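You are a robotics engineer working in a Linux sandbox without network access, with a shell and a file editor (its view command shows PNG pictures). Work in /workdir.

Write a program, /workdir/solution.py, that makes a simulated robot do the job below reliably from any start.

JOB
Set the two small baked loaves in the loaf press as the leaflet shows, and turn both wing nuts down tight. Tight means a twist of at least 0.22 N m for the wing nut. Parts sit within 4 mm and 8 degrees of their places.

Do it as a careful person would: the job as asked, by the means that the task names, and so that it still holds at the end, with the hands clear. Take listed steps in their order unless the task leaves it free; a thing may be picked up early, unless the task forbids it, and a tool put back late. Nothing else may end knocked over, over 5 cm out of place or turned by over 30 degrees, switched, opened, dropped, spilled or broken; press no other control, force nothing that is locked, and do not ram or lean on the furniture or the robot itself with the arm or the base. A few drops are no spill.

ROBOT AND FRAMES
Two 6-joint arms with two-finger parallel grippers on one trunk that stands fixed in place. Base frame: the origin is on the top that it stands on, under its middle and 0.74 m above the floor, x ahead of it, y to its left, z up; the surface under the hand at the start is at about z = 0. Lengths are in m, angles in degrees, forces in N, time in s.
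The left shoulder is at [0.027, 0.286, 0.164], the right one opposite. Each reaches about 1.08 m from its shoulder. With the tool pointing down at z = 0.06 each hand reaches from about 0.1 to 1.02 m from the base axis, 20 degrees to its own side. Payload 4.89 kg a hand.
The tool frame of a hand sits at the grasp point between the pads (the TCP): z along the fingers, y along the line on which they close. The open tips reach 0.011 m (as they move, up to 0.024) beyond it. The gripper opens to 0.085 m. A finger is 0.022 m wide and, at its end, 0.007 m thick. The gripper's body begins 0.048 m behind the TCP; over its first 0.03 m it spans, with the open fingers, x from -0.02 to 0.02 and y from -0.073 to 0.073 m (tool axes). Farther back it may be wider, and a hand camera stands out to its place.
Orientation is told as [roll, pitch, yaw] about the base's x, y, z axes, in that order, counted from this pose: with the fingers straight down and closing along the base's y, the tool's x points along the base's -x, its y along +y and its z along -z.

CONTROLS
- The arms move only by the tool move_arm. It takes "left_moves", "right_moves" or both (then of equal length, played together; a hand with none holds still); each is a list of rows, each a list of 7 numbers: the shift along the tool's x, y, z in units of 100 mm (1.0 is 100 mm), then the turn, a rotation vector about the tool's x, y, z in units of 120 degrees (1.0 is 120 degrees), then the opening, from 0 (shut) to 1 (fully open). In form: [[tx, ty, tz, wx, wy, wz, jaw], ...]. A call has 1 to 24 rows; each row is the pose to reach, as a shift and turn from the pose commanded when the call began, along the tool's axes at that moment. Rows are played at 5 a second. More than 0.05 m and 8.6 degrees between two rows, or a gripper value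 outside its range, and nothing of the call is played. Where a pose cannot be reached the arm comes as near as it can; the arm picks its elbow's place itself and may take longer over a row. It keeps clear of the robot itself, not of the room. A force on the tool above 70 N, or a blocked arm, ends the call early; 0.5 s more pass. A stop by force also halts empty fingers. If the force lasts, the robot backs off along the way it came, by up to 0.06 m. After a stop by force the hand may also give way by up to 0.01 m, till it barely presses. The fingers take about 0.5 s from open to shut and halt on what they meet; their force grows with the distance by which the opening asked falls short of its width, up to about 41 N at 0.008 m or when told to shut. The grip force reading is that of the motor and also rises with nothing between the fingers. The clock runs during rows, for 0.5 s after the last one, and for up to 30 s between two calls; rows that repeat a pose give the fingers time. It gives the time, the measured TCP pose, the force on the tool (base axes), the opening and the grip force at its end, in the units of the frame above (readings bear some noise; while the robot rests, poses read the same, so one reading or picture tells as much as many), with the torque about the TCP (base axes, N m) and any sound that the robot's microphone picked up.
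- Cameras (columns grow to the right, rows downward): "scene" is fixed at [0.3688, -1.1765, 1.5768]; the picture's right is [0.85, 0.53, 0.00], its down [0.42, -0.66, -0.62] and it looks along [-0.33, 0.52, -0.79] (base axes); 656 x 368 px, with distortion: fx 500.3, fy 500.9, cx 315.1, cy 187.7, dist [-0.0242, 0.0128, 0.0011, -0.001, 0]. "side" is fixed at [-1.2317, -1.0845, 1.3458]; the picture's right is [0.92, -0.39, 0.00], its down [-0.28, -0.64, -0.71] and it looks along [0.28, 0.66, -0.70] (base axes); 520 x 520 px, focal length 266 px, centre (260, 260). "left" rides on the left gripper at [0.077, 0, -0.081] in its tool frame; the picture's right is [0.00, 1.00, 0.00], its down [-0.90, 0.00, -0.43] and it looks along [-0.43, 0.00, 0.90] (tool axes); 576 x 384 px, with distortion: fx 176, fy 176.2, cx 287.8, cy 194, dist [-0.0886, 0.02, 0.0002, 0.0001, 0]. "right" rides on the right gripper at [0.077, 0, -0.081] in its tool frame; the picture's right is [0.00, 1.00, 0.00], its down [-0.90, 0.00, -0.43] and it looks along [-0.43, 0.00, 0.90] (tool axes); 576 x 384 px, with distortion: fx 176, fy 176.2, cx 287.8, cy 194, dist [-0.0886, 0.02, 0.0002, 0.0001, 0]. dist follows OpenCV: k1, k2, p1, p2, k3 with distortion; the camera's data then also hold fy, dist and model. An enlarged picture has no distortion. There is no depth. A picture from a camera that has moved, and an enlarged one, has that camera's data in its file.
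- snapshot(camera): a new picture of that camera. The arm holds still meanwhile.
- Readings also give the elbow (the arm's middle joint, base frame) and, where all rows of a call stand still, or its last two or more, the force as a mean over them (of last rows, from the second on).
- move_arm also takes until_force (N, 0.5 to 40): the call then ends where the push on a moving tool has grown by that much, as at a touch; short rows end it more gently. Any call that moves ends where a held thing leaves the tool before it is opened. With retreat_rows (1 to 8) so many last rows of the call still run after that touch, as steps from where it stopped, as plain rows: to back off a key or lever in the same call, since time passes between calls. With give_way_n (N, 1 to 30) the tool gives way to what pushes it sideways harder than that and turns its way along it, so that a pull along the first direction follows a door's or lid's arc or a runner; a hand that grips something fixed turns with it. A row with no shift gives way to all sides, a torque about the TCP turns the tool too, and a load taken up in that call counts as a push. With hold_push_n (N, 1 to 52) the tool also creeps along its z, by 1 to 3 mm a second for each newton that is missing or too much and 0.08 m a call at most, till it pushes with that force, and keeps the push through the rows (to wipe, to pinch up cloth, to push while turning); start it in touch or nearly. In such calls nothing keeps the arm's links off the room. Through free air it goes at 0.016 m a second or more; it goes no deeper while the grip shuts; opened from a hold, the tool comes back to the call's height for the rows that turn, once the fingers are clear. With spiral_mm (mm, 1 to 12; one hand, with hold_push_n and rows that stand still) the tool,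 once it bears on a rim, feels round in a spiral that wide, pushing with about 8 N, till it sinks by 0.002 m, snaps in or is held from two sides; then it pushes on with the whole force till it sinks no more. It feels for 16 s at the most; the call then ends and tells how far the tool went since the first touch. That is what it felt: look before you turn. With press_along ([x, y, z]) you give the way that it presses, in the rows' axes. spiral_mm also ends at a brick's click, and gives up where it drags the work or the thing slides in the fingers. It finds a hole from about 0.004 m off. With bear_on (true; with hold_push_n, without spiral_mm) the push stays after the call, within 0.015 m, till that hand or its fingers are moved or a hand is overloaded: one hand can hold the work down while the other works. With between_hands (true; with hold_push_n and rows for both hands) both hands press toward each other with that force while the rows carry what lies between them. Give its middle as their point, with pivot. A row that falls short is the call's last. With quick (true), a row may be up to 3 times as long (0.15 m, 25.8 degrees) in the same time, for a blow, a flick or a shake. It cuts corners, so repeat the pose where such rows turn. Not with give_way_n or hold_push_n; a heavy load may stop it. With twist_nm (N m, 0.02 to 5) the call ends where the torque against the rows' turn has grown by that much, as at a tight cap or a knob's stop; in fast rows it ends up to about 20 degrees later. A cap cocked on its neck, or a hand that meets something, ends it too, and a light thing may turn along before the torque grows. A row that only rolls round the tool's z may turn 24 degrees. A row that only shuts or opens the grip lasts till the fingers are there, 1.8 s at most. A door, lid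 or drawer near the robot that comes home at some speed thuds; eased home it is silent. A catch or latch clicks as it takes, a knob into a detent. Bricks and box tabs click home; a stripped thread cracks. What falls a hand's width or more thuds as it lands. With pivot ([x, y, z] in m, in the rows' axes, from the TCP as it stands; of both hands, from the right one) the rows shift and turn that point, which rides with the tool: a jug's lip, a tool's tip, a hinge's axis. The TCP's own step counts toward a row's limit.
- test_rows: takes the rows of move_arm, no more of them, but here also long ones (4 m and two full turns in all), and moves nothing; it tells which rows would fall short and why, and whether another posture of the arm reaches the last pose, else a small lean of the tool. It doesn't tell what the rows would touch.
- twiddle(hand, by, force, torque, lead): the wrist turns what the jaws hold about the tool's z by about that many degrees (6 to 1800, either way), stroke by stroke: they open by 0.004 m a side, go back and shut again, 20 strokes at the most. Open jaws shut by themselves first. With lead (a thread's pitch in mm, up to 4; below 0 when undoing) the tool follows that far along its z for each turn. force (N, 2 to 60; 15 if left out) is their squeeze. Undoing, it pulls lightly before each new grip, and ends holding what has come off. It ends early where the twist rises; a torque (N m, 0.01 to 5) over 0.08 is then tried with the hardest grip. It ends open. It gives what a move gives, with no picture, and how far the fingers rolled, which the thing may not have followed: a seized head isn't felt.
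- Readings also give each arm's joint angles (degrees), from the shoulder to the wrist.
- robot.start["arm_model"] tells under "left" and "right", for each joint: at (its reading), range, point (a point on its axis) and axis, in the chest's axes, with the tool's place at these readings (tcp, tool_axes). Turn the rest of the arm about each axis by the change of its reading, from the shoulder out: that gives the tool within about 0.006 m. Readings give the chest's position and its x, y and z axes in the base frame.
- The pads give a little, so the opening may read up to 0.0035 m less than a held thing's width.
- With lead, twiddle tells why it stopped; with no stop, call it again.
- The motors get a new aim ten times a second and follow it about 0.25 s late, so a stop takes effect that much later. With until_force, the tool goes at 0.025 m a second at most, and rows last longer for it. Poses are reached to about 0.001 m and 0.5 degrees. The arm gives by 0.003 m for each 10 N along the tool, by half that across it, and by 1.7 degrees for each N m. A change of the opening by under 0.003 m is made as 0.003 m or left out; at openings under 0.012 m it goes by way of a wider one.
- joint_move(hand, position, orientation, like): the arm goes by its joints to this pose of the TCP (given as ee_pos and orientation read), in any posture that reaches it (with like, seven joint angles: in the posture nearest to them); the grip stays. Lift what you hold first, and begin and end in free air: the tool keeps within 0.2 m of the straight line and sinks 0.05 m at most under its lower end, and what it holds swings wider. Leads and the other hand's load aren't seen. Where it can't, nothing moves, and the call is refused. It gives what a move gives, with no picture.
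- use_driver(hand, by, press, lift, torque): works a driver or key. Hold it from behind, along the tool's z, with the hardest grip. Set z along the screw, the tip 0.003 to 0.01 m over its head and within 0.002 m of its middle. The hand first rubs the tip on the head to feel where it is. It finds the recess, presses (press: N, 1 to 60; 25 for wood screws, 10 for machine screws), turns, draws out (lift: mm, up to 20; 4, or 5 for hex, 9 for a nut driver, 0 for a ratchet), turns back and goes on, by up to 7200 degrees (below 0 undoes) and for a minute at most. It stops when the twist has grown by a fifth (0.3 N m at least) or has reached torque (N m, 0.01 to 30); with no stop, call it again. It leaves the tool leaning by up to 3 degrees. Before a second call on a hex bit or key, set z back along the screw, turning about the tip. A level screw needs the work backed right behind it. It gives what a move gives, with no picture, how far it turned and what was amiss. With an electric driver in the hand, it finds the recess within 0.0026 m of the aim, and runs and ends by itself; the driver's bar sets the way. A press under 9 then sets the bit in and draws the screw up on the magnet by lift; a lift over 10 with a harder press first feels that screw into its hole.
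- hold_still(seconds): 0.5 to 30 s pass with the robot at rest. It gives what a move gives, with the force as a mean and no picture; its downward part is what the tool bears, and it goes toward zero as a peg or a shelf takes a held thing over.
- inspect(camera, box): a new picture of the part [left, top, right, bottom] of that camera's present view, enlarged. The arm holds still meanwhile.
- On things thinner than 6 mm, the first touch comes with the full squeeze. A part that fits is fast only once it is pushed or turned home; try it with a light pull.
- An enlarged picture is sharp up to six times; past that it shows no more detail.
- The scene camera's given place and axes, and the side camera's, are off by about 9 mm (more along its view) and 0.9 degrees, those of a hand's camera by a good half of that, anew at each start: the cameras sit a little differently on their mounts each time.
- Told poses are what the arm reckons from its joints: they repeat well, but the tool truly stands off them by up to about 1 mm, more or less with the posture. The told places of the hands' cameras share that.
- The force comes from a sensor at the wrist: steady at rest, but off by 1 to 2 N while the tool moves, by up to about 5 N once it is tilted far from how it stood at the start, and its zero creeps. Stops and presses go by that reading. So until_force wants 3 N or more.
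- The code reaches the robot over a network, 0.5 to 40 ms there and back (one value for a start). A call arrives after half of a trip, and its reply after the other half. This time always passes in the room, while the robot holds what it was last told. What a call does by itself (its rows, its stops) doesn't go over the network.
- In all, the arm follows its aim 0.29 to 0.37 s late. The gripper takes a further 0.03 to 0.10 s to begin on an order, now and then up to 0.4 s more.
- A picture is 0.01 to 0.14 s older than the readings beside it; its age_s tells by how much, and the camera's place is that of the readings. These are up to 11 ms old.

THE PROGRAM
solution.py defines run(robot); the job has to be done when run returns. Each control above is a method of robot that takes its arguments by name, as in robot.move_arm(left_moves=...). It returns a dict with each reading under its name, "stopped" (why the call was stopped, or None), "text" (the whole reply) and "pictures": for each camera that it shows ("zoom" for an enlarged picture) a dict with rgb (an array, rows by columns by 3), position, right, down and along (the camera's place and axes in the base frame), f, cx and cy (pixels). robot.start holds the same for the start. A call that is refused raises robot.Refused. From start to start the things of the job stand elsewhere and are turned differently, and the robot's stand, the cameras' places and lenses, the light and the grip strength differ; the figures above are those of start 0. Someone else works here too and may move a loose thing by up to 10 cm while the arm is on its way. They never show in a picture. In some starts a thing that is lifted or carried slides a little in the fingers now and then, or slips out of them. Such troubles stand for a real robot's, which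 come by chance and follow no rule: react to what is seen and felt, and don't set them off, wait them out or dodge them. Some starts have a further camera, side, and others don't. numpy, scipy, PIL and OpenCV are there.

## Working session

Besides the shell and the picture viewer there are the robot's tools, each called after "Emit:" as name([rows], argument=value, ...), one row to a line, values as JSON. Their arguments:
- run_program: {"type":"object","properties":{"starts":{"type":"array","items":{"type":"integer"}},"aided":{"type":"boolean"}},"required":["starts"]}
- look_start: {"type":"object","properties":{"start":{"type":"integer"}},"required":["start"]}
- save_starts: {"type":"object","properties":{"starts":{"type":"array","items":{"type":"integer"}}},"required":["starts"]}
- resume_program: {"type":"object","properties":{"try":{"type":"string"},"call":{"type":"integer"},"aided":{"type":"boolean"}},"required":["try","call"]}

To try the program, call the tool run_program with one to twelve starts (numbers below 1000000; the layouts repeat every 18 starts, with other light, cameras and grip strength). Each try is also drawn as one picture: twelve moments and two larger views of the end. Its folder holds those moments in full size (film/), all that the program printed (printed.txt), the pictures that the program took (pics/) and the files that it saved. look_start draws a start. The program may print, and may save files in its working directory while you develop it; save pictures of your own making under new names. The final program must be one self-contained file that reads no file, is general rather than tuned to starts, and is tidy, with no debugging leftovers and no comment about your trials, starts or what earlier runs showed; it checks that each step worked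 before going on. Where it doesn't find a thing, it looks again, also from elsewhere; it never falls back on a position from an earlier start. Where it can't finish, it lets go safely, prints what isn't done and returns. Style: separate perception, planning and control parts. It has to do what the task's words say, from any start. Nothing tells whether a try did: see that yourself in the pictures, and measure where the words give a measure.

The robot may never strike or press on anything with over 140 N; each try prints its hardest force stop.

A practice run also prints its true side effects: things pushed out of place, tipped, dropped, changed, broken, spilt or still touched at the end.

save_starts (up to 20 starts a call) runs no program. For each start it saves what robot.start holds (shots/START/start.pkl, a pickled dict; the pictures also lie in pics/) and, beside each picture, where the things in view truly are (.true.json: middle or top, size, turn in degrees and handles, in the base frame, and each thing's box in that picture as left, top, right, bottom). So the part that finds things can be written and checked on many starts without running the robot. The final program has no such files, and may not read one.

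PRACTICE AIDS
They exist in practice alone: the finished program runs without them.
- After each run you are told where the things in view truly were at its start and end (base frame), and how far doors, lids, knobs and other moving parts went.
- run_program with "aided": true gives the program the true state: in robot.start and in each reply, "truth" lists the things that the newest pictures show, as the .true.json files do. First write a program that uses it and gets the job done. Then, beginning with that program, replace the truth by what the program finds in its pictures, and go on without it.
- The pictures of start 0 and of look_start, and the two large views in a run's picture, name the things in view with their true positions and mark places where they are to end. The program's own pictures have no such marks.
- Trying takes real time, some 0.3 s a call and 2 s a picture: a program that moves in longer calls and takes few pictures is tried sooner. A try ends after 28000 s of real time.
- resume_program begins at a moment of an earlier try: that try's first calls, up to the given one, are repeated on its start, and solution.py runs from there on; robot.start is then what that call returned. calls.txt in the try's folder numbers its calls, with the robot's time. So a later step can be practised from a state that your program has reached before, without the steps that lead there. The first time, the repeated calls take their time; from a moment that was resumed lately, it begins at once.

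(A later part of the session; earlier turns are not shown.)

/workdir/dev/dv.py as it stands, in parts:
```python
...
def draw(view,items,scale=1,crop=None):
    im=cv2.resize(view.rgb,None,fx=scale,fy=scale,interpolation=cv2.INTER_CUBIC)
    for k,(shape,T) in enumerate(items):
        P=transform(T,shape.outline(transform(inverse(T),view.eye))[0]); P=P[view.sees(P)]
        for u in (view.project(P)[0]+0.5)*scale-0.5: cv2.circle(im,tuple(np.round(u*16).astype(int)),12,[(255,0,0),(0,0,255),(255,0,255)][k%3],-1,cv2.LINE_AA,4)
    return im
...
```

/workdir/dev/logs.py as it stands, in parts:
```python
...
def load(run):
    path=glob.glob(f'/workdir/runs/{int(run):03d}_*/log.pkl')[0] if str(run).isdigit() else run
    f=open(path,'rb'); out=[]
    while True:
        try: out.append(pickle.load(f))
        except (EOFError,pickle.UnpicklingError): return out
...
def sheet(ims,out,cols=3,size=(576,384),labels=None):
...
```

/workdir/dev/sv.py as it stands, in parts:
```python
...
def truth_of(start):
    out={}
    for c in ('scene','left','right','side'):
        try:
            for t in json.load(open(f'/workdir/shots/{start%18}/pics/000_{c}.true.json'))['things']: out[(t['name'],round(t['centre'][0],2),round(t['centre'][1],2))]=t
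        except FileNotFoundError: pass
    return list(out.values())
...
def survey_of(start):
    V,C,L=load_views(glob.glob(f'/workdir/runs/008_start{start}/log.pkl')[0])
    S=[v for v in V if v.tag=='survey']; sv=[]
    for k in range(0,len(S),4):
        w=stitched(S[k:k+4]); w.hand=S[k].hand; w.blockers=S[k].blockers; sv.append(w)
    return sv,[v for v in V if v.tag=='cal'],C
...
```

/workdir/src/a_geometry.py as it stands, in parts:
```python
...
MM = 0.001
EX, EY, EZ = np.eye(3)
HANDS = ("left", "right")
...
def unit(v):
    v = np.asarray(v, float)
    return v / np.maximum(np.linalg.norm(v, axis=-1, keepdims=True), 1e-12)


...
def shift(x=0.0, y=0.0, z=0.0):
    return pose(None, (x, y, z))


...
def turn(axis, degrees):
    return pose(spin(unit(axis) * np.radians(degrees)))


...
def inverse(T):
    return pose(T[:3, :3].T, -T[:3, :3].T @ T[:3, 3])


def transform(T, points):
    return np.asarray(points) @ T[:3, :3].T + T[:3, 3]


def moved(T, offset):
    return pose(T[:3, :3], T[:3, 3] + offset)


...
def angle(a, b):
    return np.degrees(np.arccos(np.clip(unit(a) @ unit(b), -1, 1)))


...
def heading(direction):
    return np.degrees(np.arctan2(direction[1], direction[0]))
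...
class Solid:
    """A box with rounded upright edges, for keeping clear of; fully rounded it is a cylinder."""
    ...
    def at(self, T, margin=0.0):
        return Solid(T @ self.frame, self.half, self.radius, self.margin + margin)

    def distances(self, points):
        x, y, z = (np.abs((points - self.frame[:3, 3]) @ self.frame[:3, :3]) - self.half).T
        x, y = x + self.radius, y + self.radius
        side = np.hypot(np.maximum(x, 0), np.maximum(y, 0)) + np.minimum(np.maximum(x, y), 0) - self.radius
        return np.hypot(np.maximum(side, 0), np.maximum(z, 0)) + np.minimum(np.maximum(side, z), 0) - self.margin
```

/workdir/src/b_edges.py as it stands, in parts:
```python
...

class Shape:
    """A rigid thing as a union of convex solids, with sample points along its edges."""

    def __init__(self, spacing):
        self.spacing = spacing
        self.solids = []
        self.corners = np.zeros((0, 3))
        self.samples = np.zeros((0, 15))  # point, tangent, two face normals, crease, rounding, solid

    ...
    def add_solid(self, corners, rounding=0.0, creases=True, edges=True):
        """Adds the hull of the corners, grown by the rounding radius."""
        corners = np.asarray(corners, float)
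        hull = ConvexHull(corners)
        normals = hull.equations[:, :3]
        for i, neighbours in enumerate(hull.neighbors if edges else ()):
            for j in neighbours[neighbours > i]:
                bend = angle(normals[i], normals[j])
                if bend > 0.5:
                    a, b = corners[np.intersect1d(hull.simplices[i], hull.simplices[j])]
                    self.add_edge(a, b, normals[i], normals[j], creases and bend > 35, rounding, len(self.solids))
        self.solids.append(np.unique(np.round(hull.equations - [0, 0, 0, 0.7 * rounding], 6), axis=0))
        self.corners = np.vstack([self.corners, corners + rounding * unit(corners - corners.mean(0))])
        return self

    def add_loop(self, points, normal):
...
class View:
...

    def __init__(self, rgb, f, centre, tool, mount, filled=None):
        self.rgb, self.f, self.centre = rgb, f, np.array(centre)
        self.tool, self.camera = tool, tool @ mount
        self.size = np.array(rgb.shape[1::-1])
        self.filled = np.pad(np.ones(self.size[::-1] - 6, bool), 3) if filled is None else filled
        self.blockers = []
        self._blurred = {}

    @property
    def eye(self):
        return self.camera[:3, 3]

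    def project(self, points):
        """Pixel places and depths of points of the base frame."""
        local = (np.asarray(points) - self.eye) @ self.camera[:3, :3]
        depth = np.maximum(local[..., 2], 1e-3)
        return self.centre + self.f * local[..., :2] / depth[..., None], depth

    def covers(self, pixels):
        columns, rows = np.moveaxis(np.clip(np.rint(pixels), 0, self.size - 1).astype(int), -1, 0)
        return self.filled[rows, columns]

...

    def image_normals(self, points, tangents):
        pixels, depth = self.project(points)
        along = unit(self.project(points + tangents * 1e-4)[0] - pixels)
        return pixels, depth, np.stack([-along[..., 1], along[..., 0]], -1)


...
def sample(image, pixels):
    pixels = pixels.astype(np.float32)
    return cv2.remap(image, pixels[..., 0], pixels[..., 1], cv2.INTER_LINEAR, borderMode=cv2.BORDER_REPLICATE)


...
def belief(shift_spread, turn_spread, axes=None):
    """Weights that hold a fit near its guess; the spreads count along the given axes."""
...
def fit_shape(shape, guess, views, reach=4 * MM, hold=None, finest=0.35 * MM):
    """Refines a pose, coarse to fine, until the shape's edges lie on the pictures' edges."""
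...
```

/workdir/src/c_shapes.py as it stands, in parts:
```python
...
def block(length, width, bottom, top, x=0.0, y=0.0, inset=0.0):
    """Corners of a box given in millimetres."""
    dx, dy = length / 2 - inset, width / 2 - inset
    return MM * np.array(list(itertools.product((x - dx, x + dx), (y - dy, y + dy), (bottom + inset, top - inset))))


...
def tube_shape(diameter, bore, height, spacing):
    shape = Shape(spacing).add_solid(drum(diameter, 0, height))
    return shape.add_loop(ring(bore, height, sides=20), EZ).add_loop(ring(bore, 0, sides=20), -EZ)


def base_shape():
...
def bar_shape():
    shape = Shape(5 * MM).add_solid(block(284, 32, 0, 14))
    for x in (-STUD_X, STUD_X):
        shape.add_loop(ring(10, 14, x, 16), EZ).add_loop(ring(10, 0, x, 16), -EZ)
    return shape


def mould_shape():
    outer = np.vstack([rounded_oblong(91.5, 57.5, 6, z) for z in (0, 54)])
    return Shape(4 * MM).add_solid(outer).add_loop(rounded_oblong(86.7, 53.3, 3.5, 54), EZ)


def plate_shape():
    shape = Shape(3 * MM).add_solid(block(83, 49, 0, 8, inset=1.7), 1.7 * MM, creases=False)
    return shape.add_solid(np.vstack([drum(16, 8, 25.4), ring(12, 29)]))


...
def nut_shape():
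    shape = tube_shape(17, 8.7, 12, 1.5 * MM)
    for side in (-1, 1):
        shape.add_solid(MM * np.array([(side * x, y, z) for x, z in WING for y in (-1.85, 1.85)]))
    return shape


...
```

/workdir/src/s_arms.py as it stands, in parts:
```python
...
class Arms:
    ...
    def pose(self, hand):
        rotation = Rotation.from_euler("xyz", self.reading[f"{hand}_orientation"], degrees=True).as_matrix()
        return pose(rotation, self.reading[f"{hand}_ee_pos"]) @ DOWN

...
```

View /tmp/g.png

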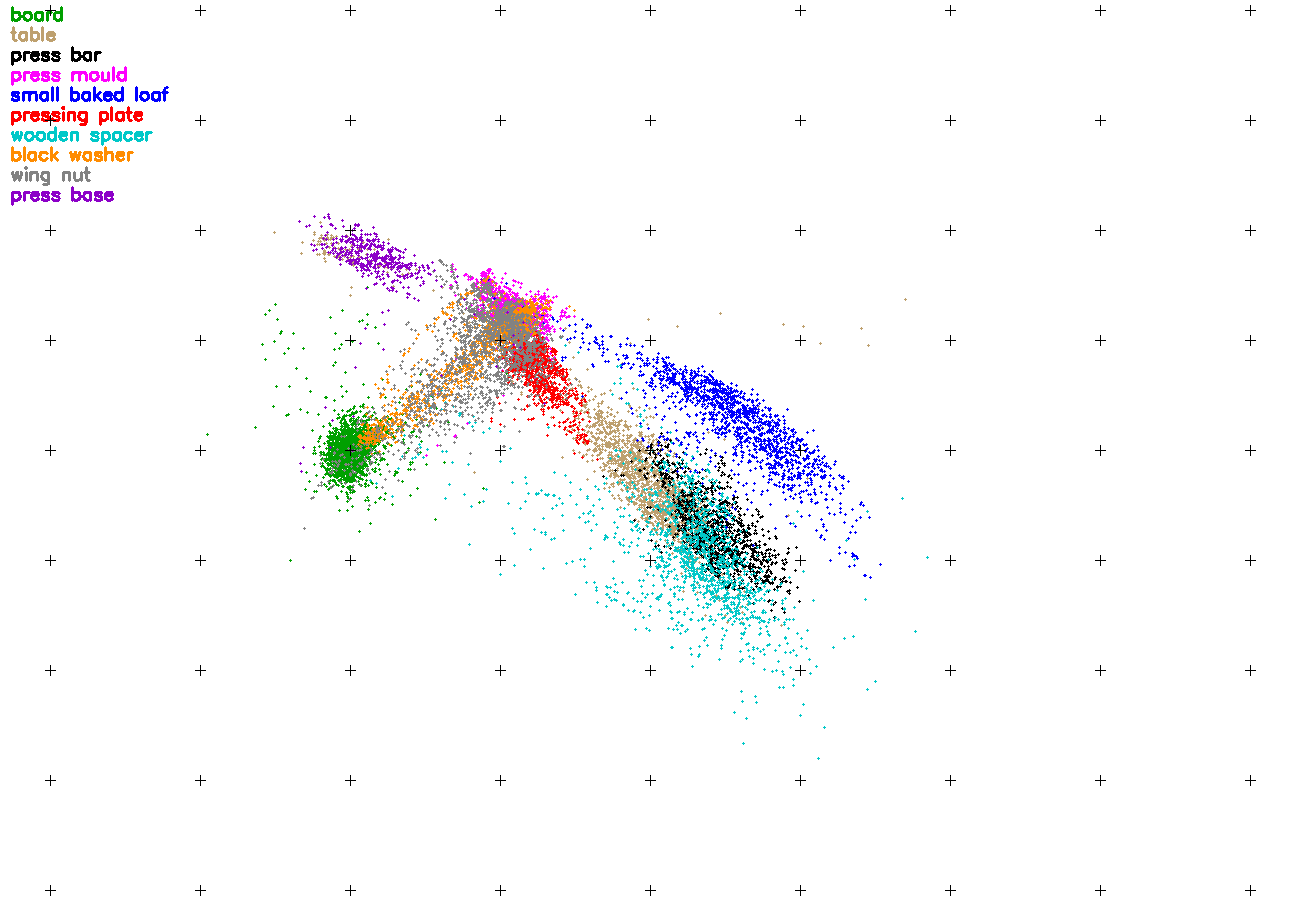

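```bash
cd /workdir && python3 - <<'E'
p='/workdir/src/b_edges.py'; s=open(p).read()
s=s.replace('''        self.solids = []
        self.corners = np.zeros((0, 3))
''','''        self.solids, self.pieces = [], []  # the face planes and the corners of each solid
''')
s=s.replace('''        self.corners = np.vstack([self.corners, corners + rounding * unit(corners - corners.mean(0))])
        return self
''','''        self.pieces.append(corners + 0.8 * rounding * np.sign(corners - corners.mean(0)))
        return self

    @property
    def corners(self):
        return np.vstack(self.pieces)
''')
s=s.replace('''    def __init__(self, rgb, f, centre, tool, mount, filled=None):''','''    def __init__(self, rgb, f, centre, tool, mount, filled=None):''')
s=s.replace('''        self.blockers = []
        self._blurred = {}
''','''        self.blockers = []
        self.green = np.array(PLAIN_GREEN)  # the board's hue as this camera shows it
        self._blurred, self._materials = {}, None
''')
s=s.replace('''    def image_normals(self, points, tangents):''','''    def hues(self):
        """Logarithms of red and blue over green, which shadows leave almost alone."""
        levels = np.log(cv2.GaussianBlur(self.rgb.astype(np.float32), (0, 0), 1.0) + 6)
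        return levels[..., ::2] - levels[..., 1:2]

    def material(self, name):
        """How likely each pixel shows the material."""
        if self._materials is None:
            hues, fits = self.hues() - self.green.astype(np.float32), {}
            for key, ends in MATERIALS.items():
                first, last = np.array(ends, np.float32)
                along = np.clip((hues - first) @ (last - first) / ((last - first) ** 2).sum(), 0, 1)
                fits[key] = np.exp(-((hues - first - along[..., None] * (last - first)) ** 2).sum(2) / (2 * HUE_SPREAD ** 2))
            total = sum(fits.values()) + 1e-4
            self._materials = {key: fit / total for key, fit in fits.items()}
        return self._materials[name]

    def silhouette(self, shape, T, corner=(0, 0), size=None):
        """The pixels that a shape covers, in the whole picture or in a window of it."""
        mask = np.zeros(tuple(self.size if size is None else size)[::-1], np.uint8)
        for piece in shape.pieces:
            pixels, depth = self.project(transform(T, piece))
            outline = cv2.convexHull(np.rint(8 * np.clip(pixels - corner, -1e4, 1e4)).astype(np.int32))
            if depth.max() > 0.01:
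                cv2.fillConvexPoly(mask, outline, 1, shift=3)
        return mask

    def open_pixels(self):
        """The pixels that no blocker covers."""
        return self.filled & (sum(self.silhouette(shape, T) for shape, T in self.blockers) == 0)

    def image_normals(self, points, tangents):''')
s=s.replace('''class Shape:''','''PLAIN_GREEN = (-0.19, -0.29)
HUE_SPREAD = 0.05
MATERIALS = {  # the range of each material's hue, counted from the hue of the green board
    "green": ((-0.01, -0.02), (0.02, 0.02)),
    "blue": ((-0.03, 0.39), (0.08, 0.32)),
    "grey": ((0.18, 0.25), (0.25, 0.15)),
    "table": ((0.34, 0.04), (0.41, -0.08)),
    "orange": ((0.46, -0.17), (0.54, -0.38)),
    "crust": ((0.43, 0.13), (0.64, -0.06)),
}


class Shape:''',1)
open(p,'w').write(s)
E
cat > src/d_kinds.py <<'E'


def box_solid(length, width, bottom, top, x=0.0, y=0.0, radius=0.0):
    return Solid(shift(x * MM, y * MM, (bottom + top) / 2 * MM), MM * np.array([length, width, top - bottom]) / 2, radius * MM)


def drum_solid(diameter, bottom, top, x=0.0):
    return box_solid(diameter, diameter, bottom, top, x, radius=diameter / 2)


@dataclass
class Rest:
    """A way in which a part can lie on a level floor."""
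    tip: np.ndarray         # its turn from upright
    period: float           # the turn about the vertical that brings it to the same look
    usual: bool = True
    rolls: bool = False     # whether it may also have rolled about its own z
    raised: float = 0.0     # the height of a holder under it


@dataclass
class Kind:
    name: str
    count: int
    material: str
    shape: Shape
    solids: list
    rests: list
    turns: int              # how many turns about its z leave it looking the same
    flips: bool = False     # whether it is the same upside down
    yaw_step: float = 15.0  # how finely its turn has to be guessed before a fit
    grips: list = field(default_factory=list)

    def __post_init__(self):
        corners = self.shape.corners
        self.middle = (corners.min(0) + corners.max(0)) / 2
        self.radius = np.linalg.norm(corners - self.middle, axis=1).max()
        self.skin = np.vstack([corners, self.shape.samples[:, :3]])
        flips = [np.eye(4), shift(z=2 * self.middle[2]) @ turn(EX, 180)][:1 + self.flips]
        self.symmetries = np.array([turn(EZ, 360 * k / self.turns) @ flip for flip in flips for k in range(self.turns)])

    def lying(self, rest, yaw):
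        """Its pose in a rest with its middle at the origin."""
        return turn(EZ, yaw) @ rest.tip @ shift(*-self.middle)


UPRIGHT = np.eye(4)
BASE = Kind("base", 1, "blue", base_shape(),
            [box_solid(290, 100, 0, 22)] + [drum_solid(*size, x) for x in (-STUD_X, STUD_X)
                                            for size in ((15, 18, SHOULDER_Z), (8, SHOULDER_Z, STUD_TOP_Z))],
            [Rest(UPRIGHT, 180)], turns=2, yaw_step=3)
BAR = Kind("bar", 1, "orange", bar_shape(), [box_solid(284, 32, 0, 14)],
           [Rest(UPRIGHT, 180), Rest(turn(EX, 90), 180, usual=False)], turns=2, flips=True, yaw_step=2)
MOULD = Kind("mould", 2, "grey", mould_shape(),
             [box_solid(91.5, 2.5, 0, 54, y=y) for y in (-27.5, 27.5)]
             + [box_solid(2.5, 57.5, 0, 54, x=x) for x in (-44.5, 44.5)] + [box_solid(91.5, 57.5, 0, 3)],
             [Rest(UPRIGHT, 180), Rest(turn(EX, 90), 360, usual=False), Rest(turn(EY, 90), 360, usual=False),
              Rest(turn(EX, 180), 180, usual=False)], turns=2, yaw_step=7.5)
PLATE = Kind("plate", 2, "grey", plate_shape(), [box_solid(83, 49, 0, 8), drum_solid(16, 8, 29)],
             [Rest(UPRIGHT, 180), Rest(turn(EX, 131), 360, usual=False), Rest(turn(EY, 149), 360, usual=False)],
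             turns=2, yaw_step=7.5)
LOAF = Kind("loaf", 2, "crust", Shape(3 * MM).add_solid(block(81, 47, 0, 40, inset=5.5), 5.5 * MM, creases=False),
            [box_solid(82, 48, 0, 40, radius=5)],
            [Rest(UPRIGHT, 180), Rest(turn(EX, 90), 180, usual=False), Rest(turn(EY, 90), 180, usual=False)],
            turns=2, flips=True, yaw_step=7.5)
SPACER = Kind("spacer", 2, "orange", tube_shape(32, 17.3, 30, 2.5 * MM), [drum_solid(32, 0, 30)],
              [Rest(UPRIGHT, 0), Rest(turn(EX, 90), 180, rolls=True)], turns=24, flips=True, yaw_step=22.5)
WASHER = Kind("washer", 2, "grey", tube_shape(24, 8.8, 4, 2 * MM), [drum_solid(24, 0, 4)],
              [Rest(UPRIGHT, 0, raised=8 * MM), Rest(UPRIGHT, 0)], turns=24, flips=True)
NUT = Kind("wing nut", 2, "grey", nut_shape(), [drum_solid(17, 0, 12), box_solid(42, 3.7, 4, 21)],
           [Rest(UPRIGHT, 180), Rest(turn(EX, 90), 360, rolls=True), Rest(turn(EX, 130), 360, usual=False)],
           turns=2, yaw_step=20)
KINDS = (BASE, BAR, MOULD, PLATE, LOAF, SPACER, WASHER, NUT)

BOARD_SHAPE = Shape(12 * MM).add_solid(block(680, 310, 0, 12, inset=1), 1 * MM, creases=False)
BOARD_SOLID = box_solid(680, 310, 0, 12)
LEAFLET_SHAPE = Shape(12 * MM).add_solid(block(420, 326, -0.5, 0.5, y=163), creases=False)
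LEAFLET_SOLID = box_solid(424, 332, -150, 4, y=163)
LEAFLET_BEHIND_BOARD = shift(y=0.164) @ turn(EX, 54)


@dataclass(eq=False)
class Thing:
    kind: Kind
    pose: np.ndarray
    placed: bool = False

    @property
    def middle(self):
        return transform(self.pose, self.kind.middle)

    def solids(self, margin=0.0):
        return [solid.at(self.pose, margin) for solid in self.kind.solids]
E
cat > src/e_finder.py <<'E'


# ======================================================================================
# Perception: finding the board and the parts
# ======================================================================================

class Plan:
    """A level grid over a region (x from, x to, y from, y to), on which views can be laid together."""

    def __init__(self, region, step):
        self.step = step
        self.x, self.y = np.meshgrid(np.arange(*region[:2], step), np.arange(*region[2:], step))

    def points(self, z):
        return np.stack([self.x, self.y, z + 0 * self.x], -1)

    def material(self, views, name, z):
        """The mean likelihood of a material at a height, and how many views show each cell."""
        total, count = np.zeros(self.x.shape, np.float32), np.zeros(self.x.shape, np.float32)
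        for view in views:
            pixels = view.project(self.points(z))[0]
            shown = sample(view.open_pixels().astype(np.uint8), pixels) > 0
            total += shown * sample(view.material(name), pixels)
            count += shown
        return total / np.maximum(count, 1), count

    def stencil(self, shape, T, band):
        """A filter that takes the mean over a shape's footprint, less the mean over a band round it."""
        half = int((np.abs(transform(T, shape.corners)[:, :2]).max() + band) / self.step) + 2
        inside = np.zeros((2 * half + 1, 2 * half + 1), np.uint8)
        for piece in shape.pieces:
            outline = np.rint(8 * (transform(T, piece)[:, :2] / self.step + half)).astype(np.int32)
            cv2.fillConvexPoly(inside, cv2.convexHull(outline), 1, shift=3)
        around = band_round(inside, band / self.step)
        return (inside / inside.sum() - around / around.sum()).astype(np.float32)


def band_round(mask, width):
    gaps = cv2.distanceTransform(1 - mask, cv2.DIST_L2, 3)
    return (gaps > 0) & (gaps <= max(width, 1.5))


def board_hue(views):
    """The hue of the green board as one camera shows it."""
    hues = np.vstack([view.hues()[view.filled][::23] for view in views])
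    green = np.array(PLAIN_GREEN)
    for reach in (0.22, 0.15, 0.1, 0.1):
        near = np.linalg.norm(hues - green, axis=1) < reach
        if near.any():
            green = np.median(hues[near], 0)
    return green


def find_board(views, region):
    """The pose of the green board, with its y pointing away from the robot, or None."""
    plan = Plan(region, 3 * MM)
    height = 2 * BOARD_SOLID.half[2]
    green = ndimage.binary_opening(plan.material(views, "green", height)[0] > 0.6, iterations=3)
    if green.sum() * plan.step ** 2 < BOARD_SOLID.half[0] * BOARD_SOLID.half[1]:
        return None
    corners = cv2.boxPoints(cv2.minAreaRect(np.c_[plan.x[green], plan.y[green]].astype(np.float32))).astype(float)
    length = max(corners[1] - corners[0], corners[2] - corners[1], key=np.linalg.norm)
    guess = shift(*corners.mean(0)) @ turn(EZ, heading(length * -np.sign(length[1])))
    return fit_shape(BOARD_SHAPE, guess, views, 14 * MM, belief([0.02, 0.02, 0.5 * MM], [0.05, 0.05, 3]), 0.8 * MM).pose


def find_leaflet(views, board):
    """The pose of the leaflet that stands behind the board."""
    hold = belief([0.03, 0.03, 0.5 * MM], [0.3, 0.3, 3])
    fits = [fit_shape(LEAFLET_SHAPE, board @ shift(x=along) @ LEAFLET_BEHIND_BOARD, views, 16 * MM, hold, 1 * MM)
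            for along in (0, -0.025, 0.025)]
    return max(fits, key=lambda fit: fit.score).pose


class Ground:
    """The table top and the level slabs on it, on which parts come to rest."""

    def __init__(self, slabs):
        self.slabs = slabs

    def heights(self, points):
        heights = np.zeros(points.shape[:-1])
        for slab in self.slabs:
            local = np.abs((points - slab.frame[:3, 3]) @ slab.frame[:3, :3])
            over = (local[..., :2] < slab.half[:2]).all(-1)
            heights = np.where(over, np.maximum(heights, slab.frame[2, 3] + slab.half[2]), heights)
        return heights

    def resting(self, kind, T):
        """The poses in which a part may rest at a place: level, and leaning over a slab's edge."""
        middle, points = transform(T, kind.middle), transform(T, kind.skin)
        poses = [(moved(T, EZ * (self.heights(middle) - points[:, 2].min())), True)]
        for slab in self.slabs:
            local = transform(inverse(slab.frame), middle)[:2]
            side = np.argmax(np.abs(local) - slab.half[:2])
            if abs(abs(local[side]) - slab.half[side]) < kind.radius:
                hinge = np.cross(EZ, slab.frame[:3, side] * np.sign(local[side]))
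                leaning = [self._leaning(kind, T, middle, hinge, tilt) for tilt in range(3, 34, 2)]
                mismatch, leant = min(leaning, key=lambda entry: entry[0])
                if mismatch < 2.5 * MM:
                    poses.append((leant, False))
        return poses

    def _leaning(self, kind, T, middle, hinge, tilt):
        T = shift(*middle) @ turn(hinge, tilt) @ shift(*-middle) @ T
        points = transform(T, kind.skin)
        heights = self.heights(points)
        lifts, high = heights - points[:, 2], heights == heights.max()
        mismatch = abs(lifts[high].max() - lifts[~high].max()) if not high.all() else np.inf
        return mismatch, moved(T, EZ * lifts.max())


def colour_contrast(kind, T, views):
    """How much more of the part's material its silhouette holds than a band round it."""
    contrasts = []
    for view in views:
        pixels, depth = view.project(transform(T, kind.shape.corners))
        band = 4 * MM * view.f / depth.mean()
        low, high = (np.clip(end, 0, view.size).astype(int) for end in (pixels.min(0) - band, pixels.max(0) + band + 2))
        if (high - low).min() > 4:
            window = np.s_[low[1]:high[1], low[0]:high[0]]
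            inside, shown = view.silhouette(kind.shape, T, low, high - low), view.open_pixels()[window]
            likely = view.material(kind.material)[window]
            within, around = likely[shown & (inside > 0)], likely[shown & band_round(inside, band)]
            if len(around) > 20 and len(within) > 0.3 * inside.sum() > 0:
                contrasts.append(within.mean() - around.mean())
    return float(np.mean(contrasts)) if contrasts else 0.0


def resting_belief(T, level, rolls=False, spread=8 * MM):
    """What is known beforehand of a part that rests at about a pose."""
    hold = belief([spread, spread, 0.5 * MM], [0.5, 0.5, 20]) if level else belief([spread, spread, 4 * MM], [7, 7, 20])
    if rolls and level:
        axis = T[:3, 2]
        hold[3:, 3:] = belief(1, [0.7, 15, 20], pose(np.c_[unit(np.cross(axis, EZ)), axis, EZ]))[3:, 3:]
    return hold


def judged_fit(kind, guess, views, reach, hold):
    """A fit whose score also counts the colours within its silhouette."""
    fit = fit_shape(kind.shape, guess, views, reach, hold)
    if fit.score > 0:
        fit.score = 0.6 * fit.score + 0.4 * min(1.0, colour_contrast(kind, fit.pose, views) / 0.8)
    return fit


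class Finder:
    """Searches views for the parts of one kind: first by colour and footprint, then by their edges."""
    GOOD_SCORE = 0.45
    LEAST_CONTRAST = 0.12

    def __init__(self, views, ground, region, taken):
        self.views, self.ground, self.region, self.taken = views, ground, region, list(taken)

    def find(self, kind, count):
        """Up to count parts that lie outside the taken solids, the surest first."""
        found = []
        for usual in (True, False):
            rests = [rest for rest in kind.rests if rest.usual == usual]
            if rests and len(found) < count:
                fits = [self._best_fit(kind, guesses) for guesses in self._places(kind, rests, count + 2)]
                for fit in sorted(fits, key=lambda fit: -fit.score):
                    thing = Thing(kind, fit.pose)
                    if len(found) < count and fit.score > self.GOOD_SCORE and self._free(thing.middle[None])[0]:
                        thing.score = fit.score
                        found.append(thing)
                        self.taken += thing.solids()
        return found

    def _free(self, points):
        return np.min([solid.distances(points) for solid in self.taken] + [np.ones(len(points))], 0) > 4 * MM

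    def _places(self, kind, rests, most):
        """For each of the likeliest places, the (rest, pose) guesses that suit the colours there."""
        plan = Plan(self.region, 3 * MM if kind.radius > 0.04 else 1.5 * MM)
        guesses, responses = [], []
        for rest in rests:
            height = np.ptp(transform(rest.tip, kind.shape.pieces[0])[:, 2])
            levels = self.ground.heights(plan.points(0)) + rest.raised + 0.7 * height
            likely = plan.material(self.views, kind.material, levels)[0]
            for yaw in np.arange(0, max(rest.period, 1), kind.yaw_step):
                guesses.append((rest, kind.lying(rest, yaw)))
                responses.append(cv2.filter2D(likely, -1, plan.stencil(kind.shape, guesses[-1][1], 8 * MM)))
        responses = np.array(responses) * self._free(plan.points(levels).reshape(-1, 3)).reshape(levels.shape)
        places = []
        while len(places) < most and responses.max() > self.LEAST_CONTRAST:
            peak = np.unravel_index(responses.max(0).argmax(), levels.shape)
            gaps = np.hypot(plan.x - plan.x[peak], plan.y - plan.y[peak])
            near = gaps < 8 * MM
            local, x, y = responses[:, near], plan.x[near], plan.y[near]
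            order = np.argsort(-local.max(1))[:3 if kind.radius > 0.04 else None]
            places.append([(guesses[k][0], shift(x[local[k].argmax()], y[local[k].argmax()]) @ guesses[k][1]) for k in order])
            responses[:, gaps < min(1.2 * kind.radius, 0.05)] = 0
        return places

    def _best_fit(self, kind, guesses):
        place = guesses[0][1][:3, 3]
        views = [view for view in self.views if view.covers(view.project(place)[0])] or self.views
        fits = [judged_fit(kind, moved(T, EZ * rest.raised), views, 6 * MM, resting_belief(T, level, rest.rolls))
                for rest, guess in guesses for T, level in self.ground.resting(kind, guess)]
        return max(fits, key=lambda fit: fit.score)
E
python3 - <<'E'
p='/workdir/src/b_edges.py'; s=open(p).read()
s=s.replace('''        return self.filled & (sum(self.silhouette(shape, T) for shape, T in self.blockers) == 0)
''','''        if self._open is None:
            self._open = self.filled & (sum(self.silhouette(shape, T) for shape, T in self.blockers) == 0)
        return self._open

    def block_by(self, blockers):
        """Sets the (shape, pose) pairs that stand in the camera's sight."""
        self.blockers, self._open = list(blockers), None
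''').replace("self._blurred, self._materials = {}, None","self._blurred, self._materials, self._open = {}, None, None")
open(p,'w').write(s)
E
cat > /tmp/t3.py <<'E'
exec(open('/workdir/dev/sv.py').read())
import pickle,sys
mounts=pickle.load(open('/workdir/dev/mounts.pkl','rb'))
NAMES={'base':'base','bar':'bar','mould':'mould','plate':'plate','loaf':'baked loaf','spacer':'spacer','washer':'washer','wing nut':'nut'}
REG=(0.05,0.64,-0.48,0.53)
def errs(th,TR):
    c=min((t for t in TR if NAMES[th.kind.name] in t['name']),key=lambda t:np.linalg.norm(th.middle-t['centre']))
    tilt=angle(th.pose[:3,2],EZ); tilt=min(tilt,180-tilt) if th.kind.flips else tilt
    dy=(heading(th.pose[:3,0])-c['yaw']+90)%180-90 if th.kind.turns==2 else 0
    return (th.middle-c['centre'])*1e3,dy,tilt-c['tilt']
ims=[]
for s in map(int,sys.argv[1:]):
    sv,cal,C=survey_of(s); TR=truth_of(s); t0=time.time()
    for h in HANDS:
        V=[v for v in sv if v.hand==h]; g=board_hue(V)
        for v in V: v.green=g; v.camera=v.tool@mounts[s,h]
    board=find_board(sv,REG); leaf=find_leaflet(sv,board)
    for v in sv: v.block_by(v.blockers+[(LEAFLET_SHAPE,leaf)])
    tb=[t for t in TR if 'leaflet' in t['name']][0]
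    print(s,'board',board[:3,3].round(4),round(heading(board[:3,0]),1),'leaf',(leaf[:3,3]-tb['centre']).round(4),round(angle(leaf[:3,2],EZ),1),'t',round(time.time()-t0,1))
    taken=[LEAFLET_SOLID.at(leaf)]+[drum_solid(170,0,200).at(shift(.06,y)) for y in(-.42,.42)]+[drum_solid(100,0,200)]
    F=Finder(sv,Ground([BOARD_SOLID.at(board)]),REG,taken); things=[]; line=''
    for k in KINDS:
        t0=time.time(); f=F.find(k,k.count); things+=f; line+=f' {k.name[:3]}[{time.time()-t0:.0f}s]'
        for th in f:
            e,dy,dt=errs(th,TR); bad=np.linalg.norm(e)>2.5 or abs(dy)>4 or abs(dt)>4
            line+=f' {th.score:.2f}'+(f'!{e.round(0)}{dy:.0f}/{dt:.0f}' if bad else '')
        if len(f)<k.count: line+=' MISSING'
    print(line)
    for v in sv[:2]: ims.append(draw(v,[(t.kind.shape,t.pose) for t in things]+[(BOARD_SHAPE,board)]))
sheet(ims[:4],'/tmp/g.png',2,(950,630))
E
python3 /tmp/t3.py 18 24 19 20
```

```text
18 board [ 0.3655  0.0453 -0.0013] -90.0 leaf [-0.0947 -0.0011 -0.1337] 54.1 t 1.1
 bas[2s] 0.60 bar[1s] 0.69 mou[1s] 0.78 0.69 pla[1s] 0.71 0.69 loa[0s] 0.76 0.73 spa[1s] 0.73 0.68 was[1s] 0.67 0.64 win[4s] 0.63 0.57
24 board [ 0.3659  0.0456 -0.0018] -90.1 leaf [-0.0948 -0.0004 -0.1332] 54.2 t 1.0
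 bas[1s] 0.78 bar[1s] 0.73 mou[0s] 0.75 0.75 pla[1s] 0.79 0.73 loa[0s] 0.78 0.74 spa[1s] 0.79 0.52![-2.  0. -4.]0/62 was[1s] 0.70 0.69 win[3s] 0.76 0.70
19 board [ 0.3651  0.0452 -0.0019] -90.1 leaf [-0.0951 -0.0002 -0.1338] 54.5 t 0.9
 bas[2s] 0.76 bar[1s] 0.79 mou[0s] 0.70 0.69 pla[0s] 0.73 0.72 loa[0s] 0.80 0.70 spa[1s] 0.63 MISSING was[0s] 0.67 0.61 win[3s] 0.72 0.70
20 board [ 0.315   0.0954 -0.0019] -90.0 leaf [-0.0959  0.0007 -0.135 ] 55.0 t 0.9
 bas[1s] 0.78 bar[1s] 0.68 mou[0s] 0.76 0.76 pla[0s] 0.72 0.70 loa[0s] 0.78 0.66 spa[1s] MISSING was[0s] 0.72 0.66 win[3s] 0.76 0.69
```

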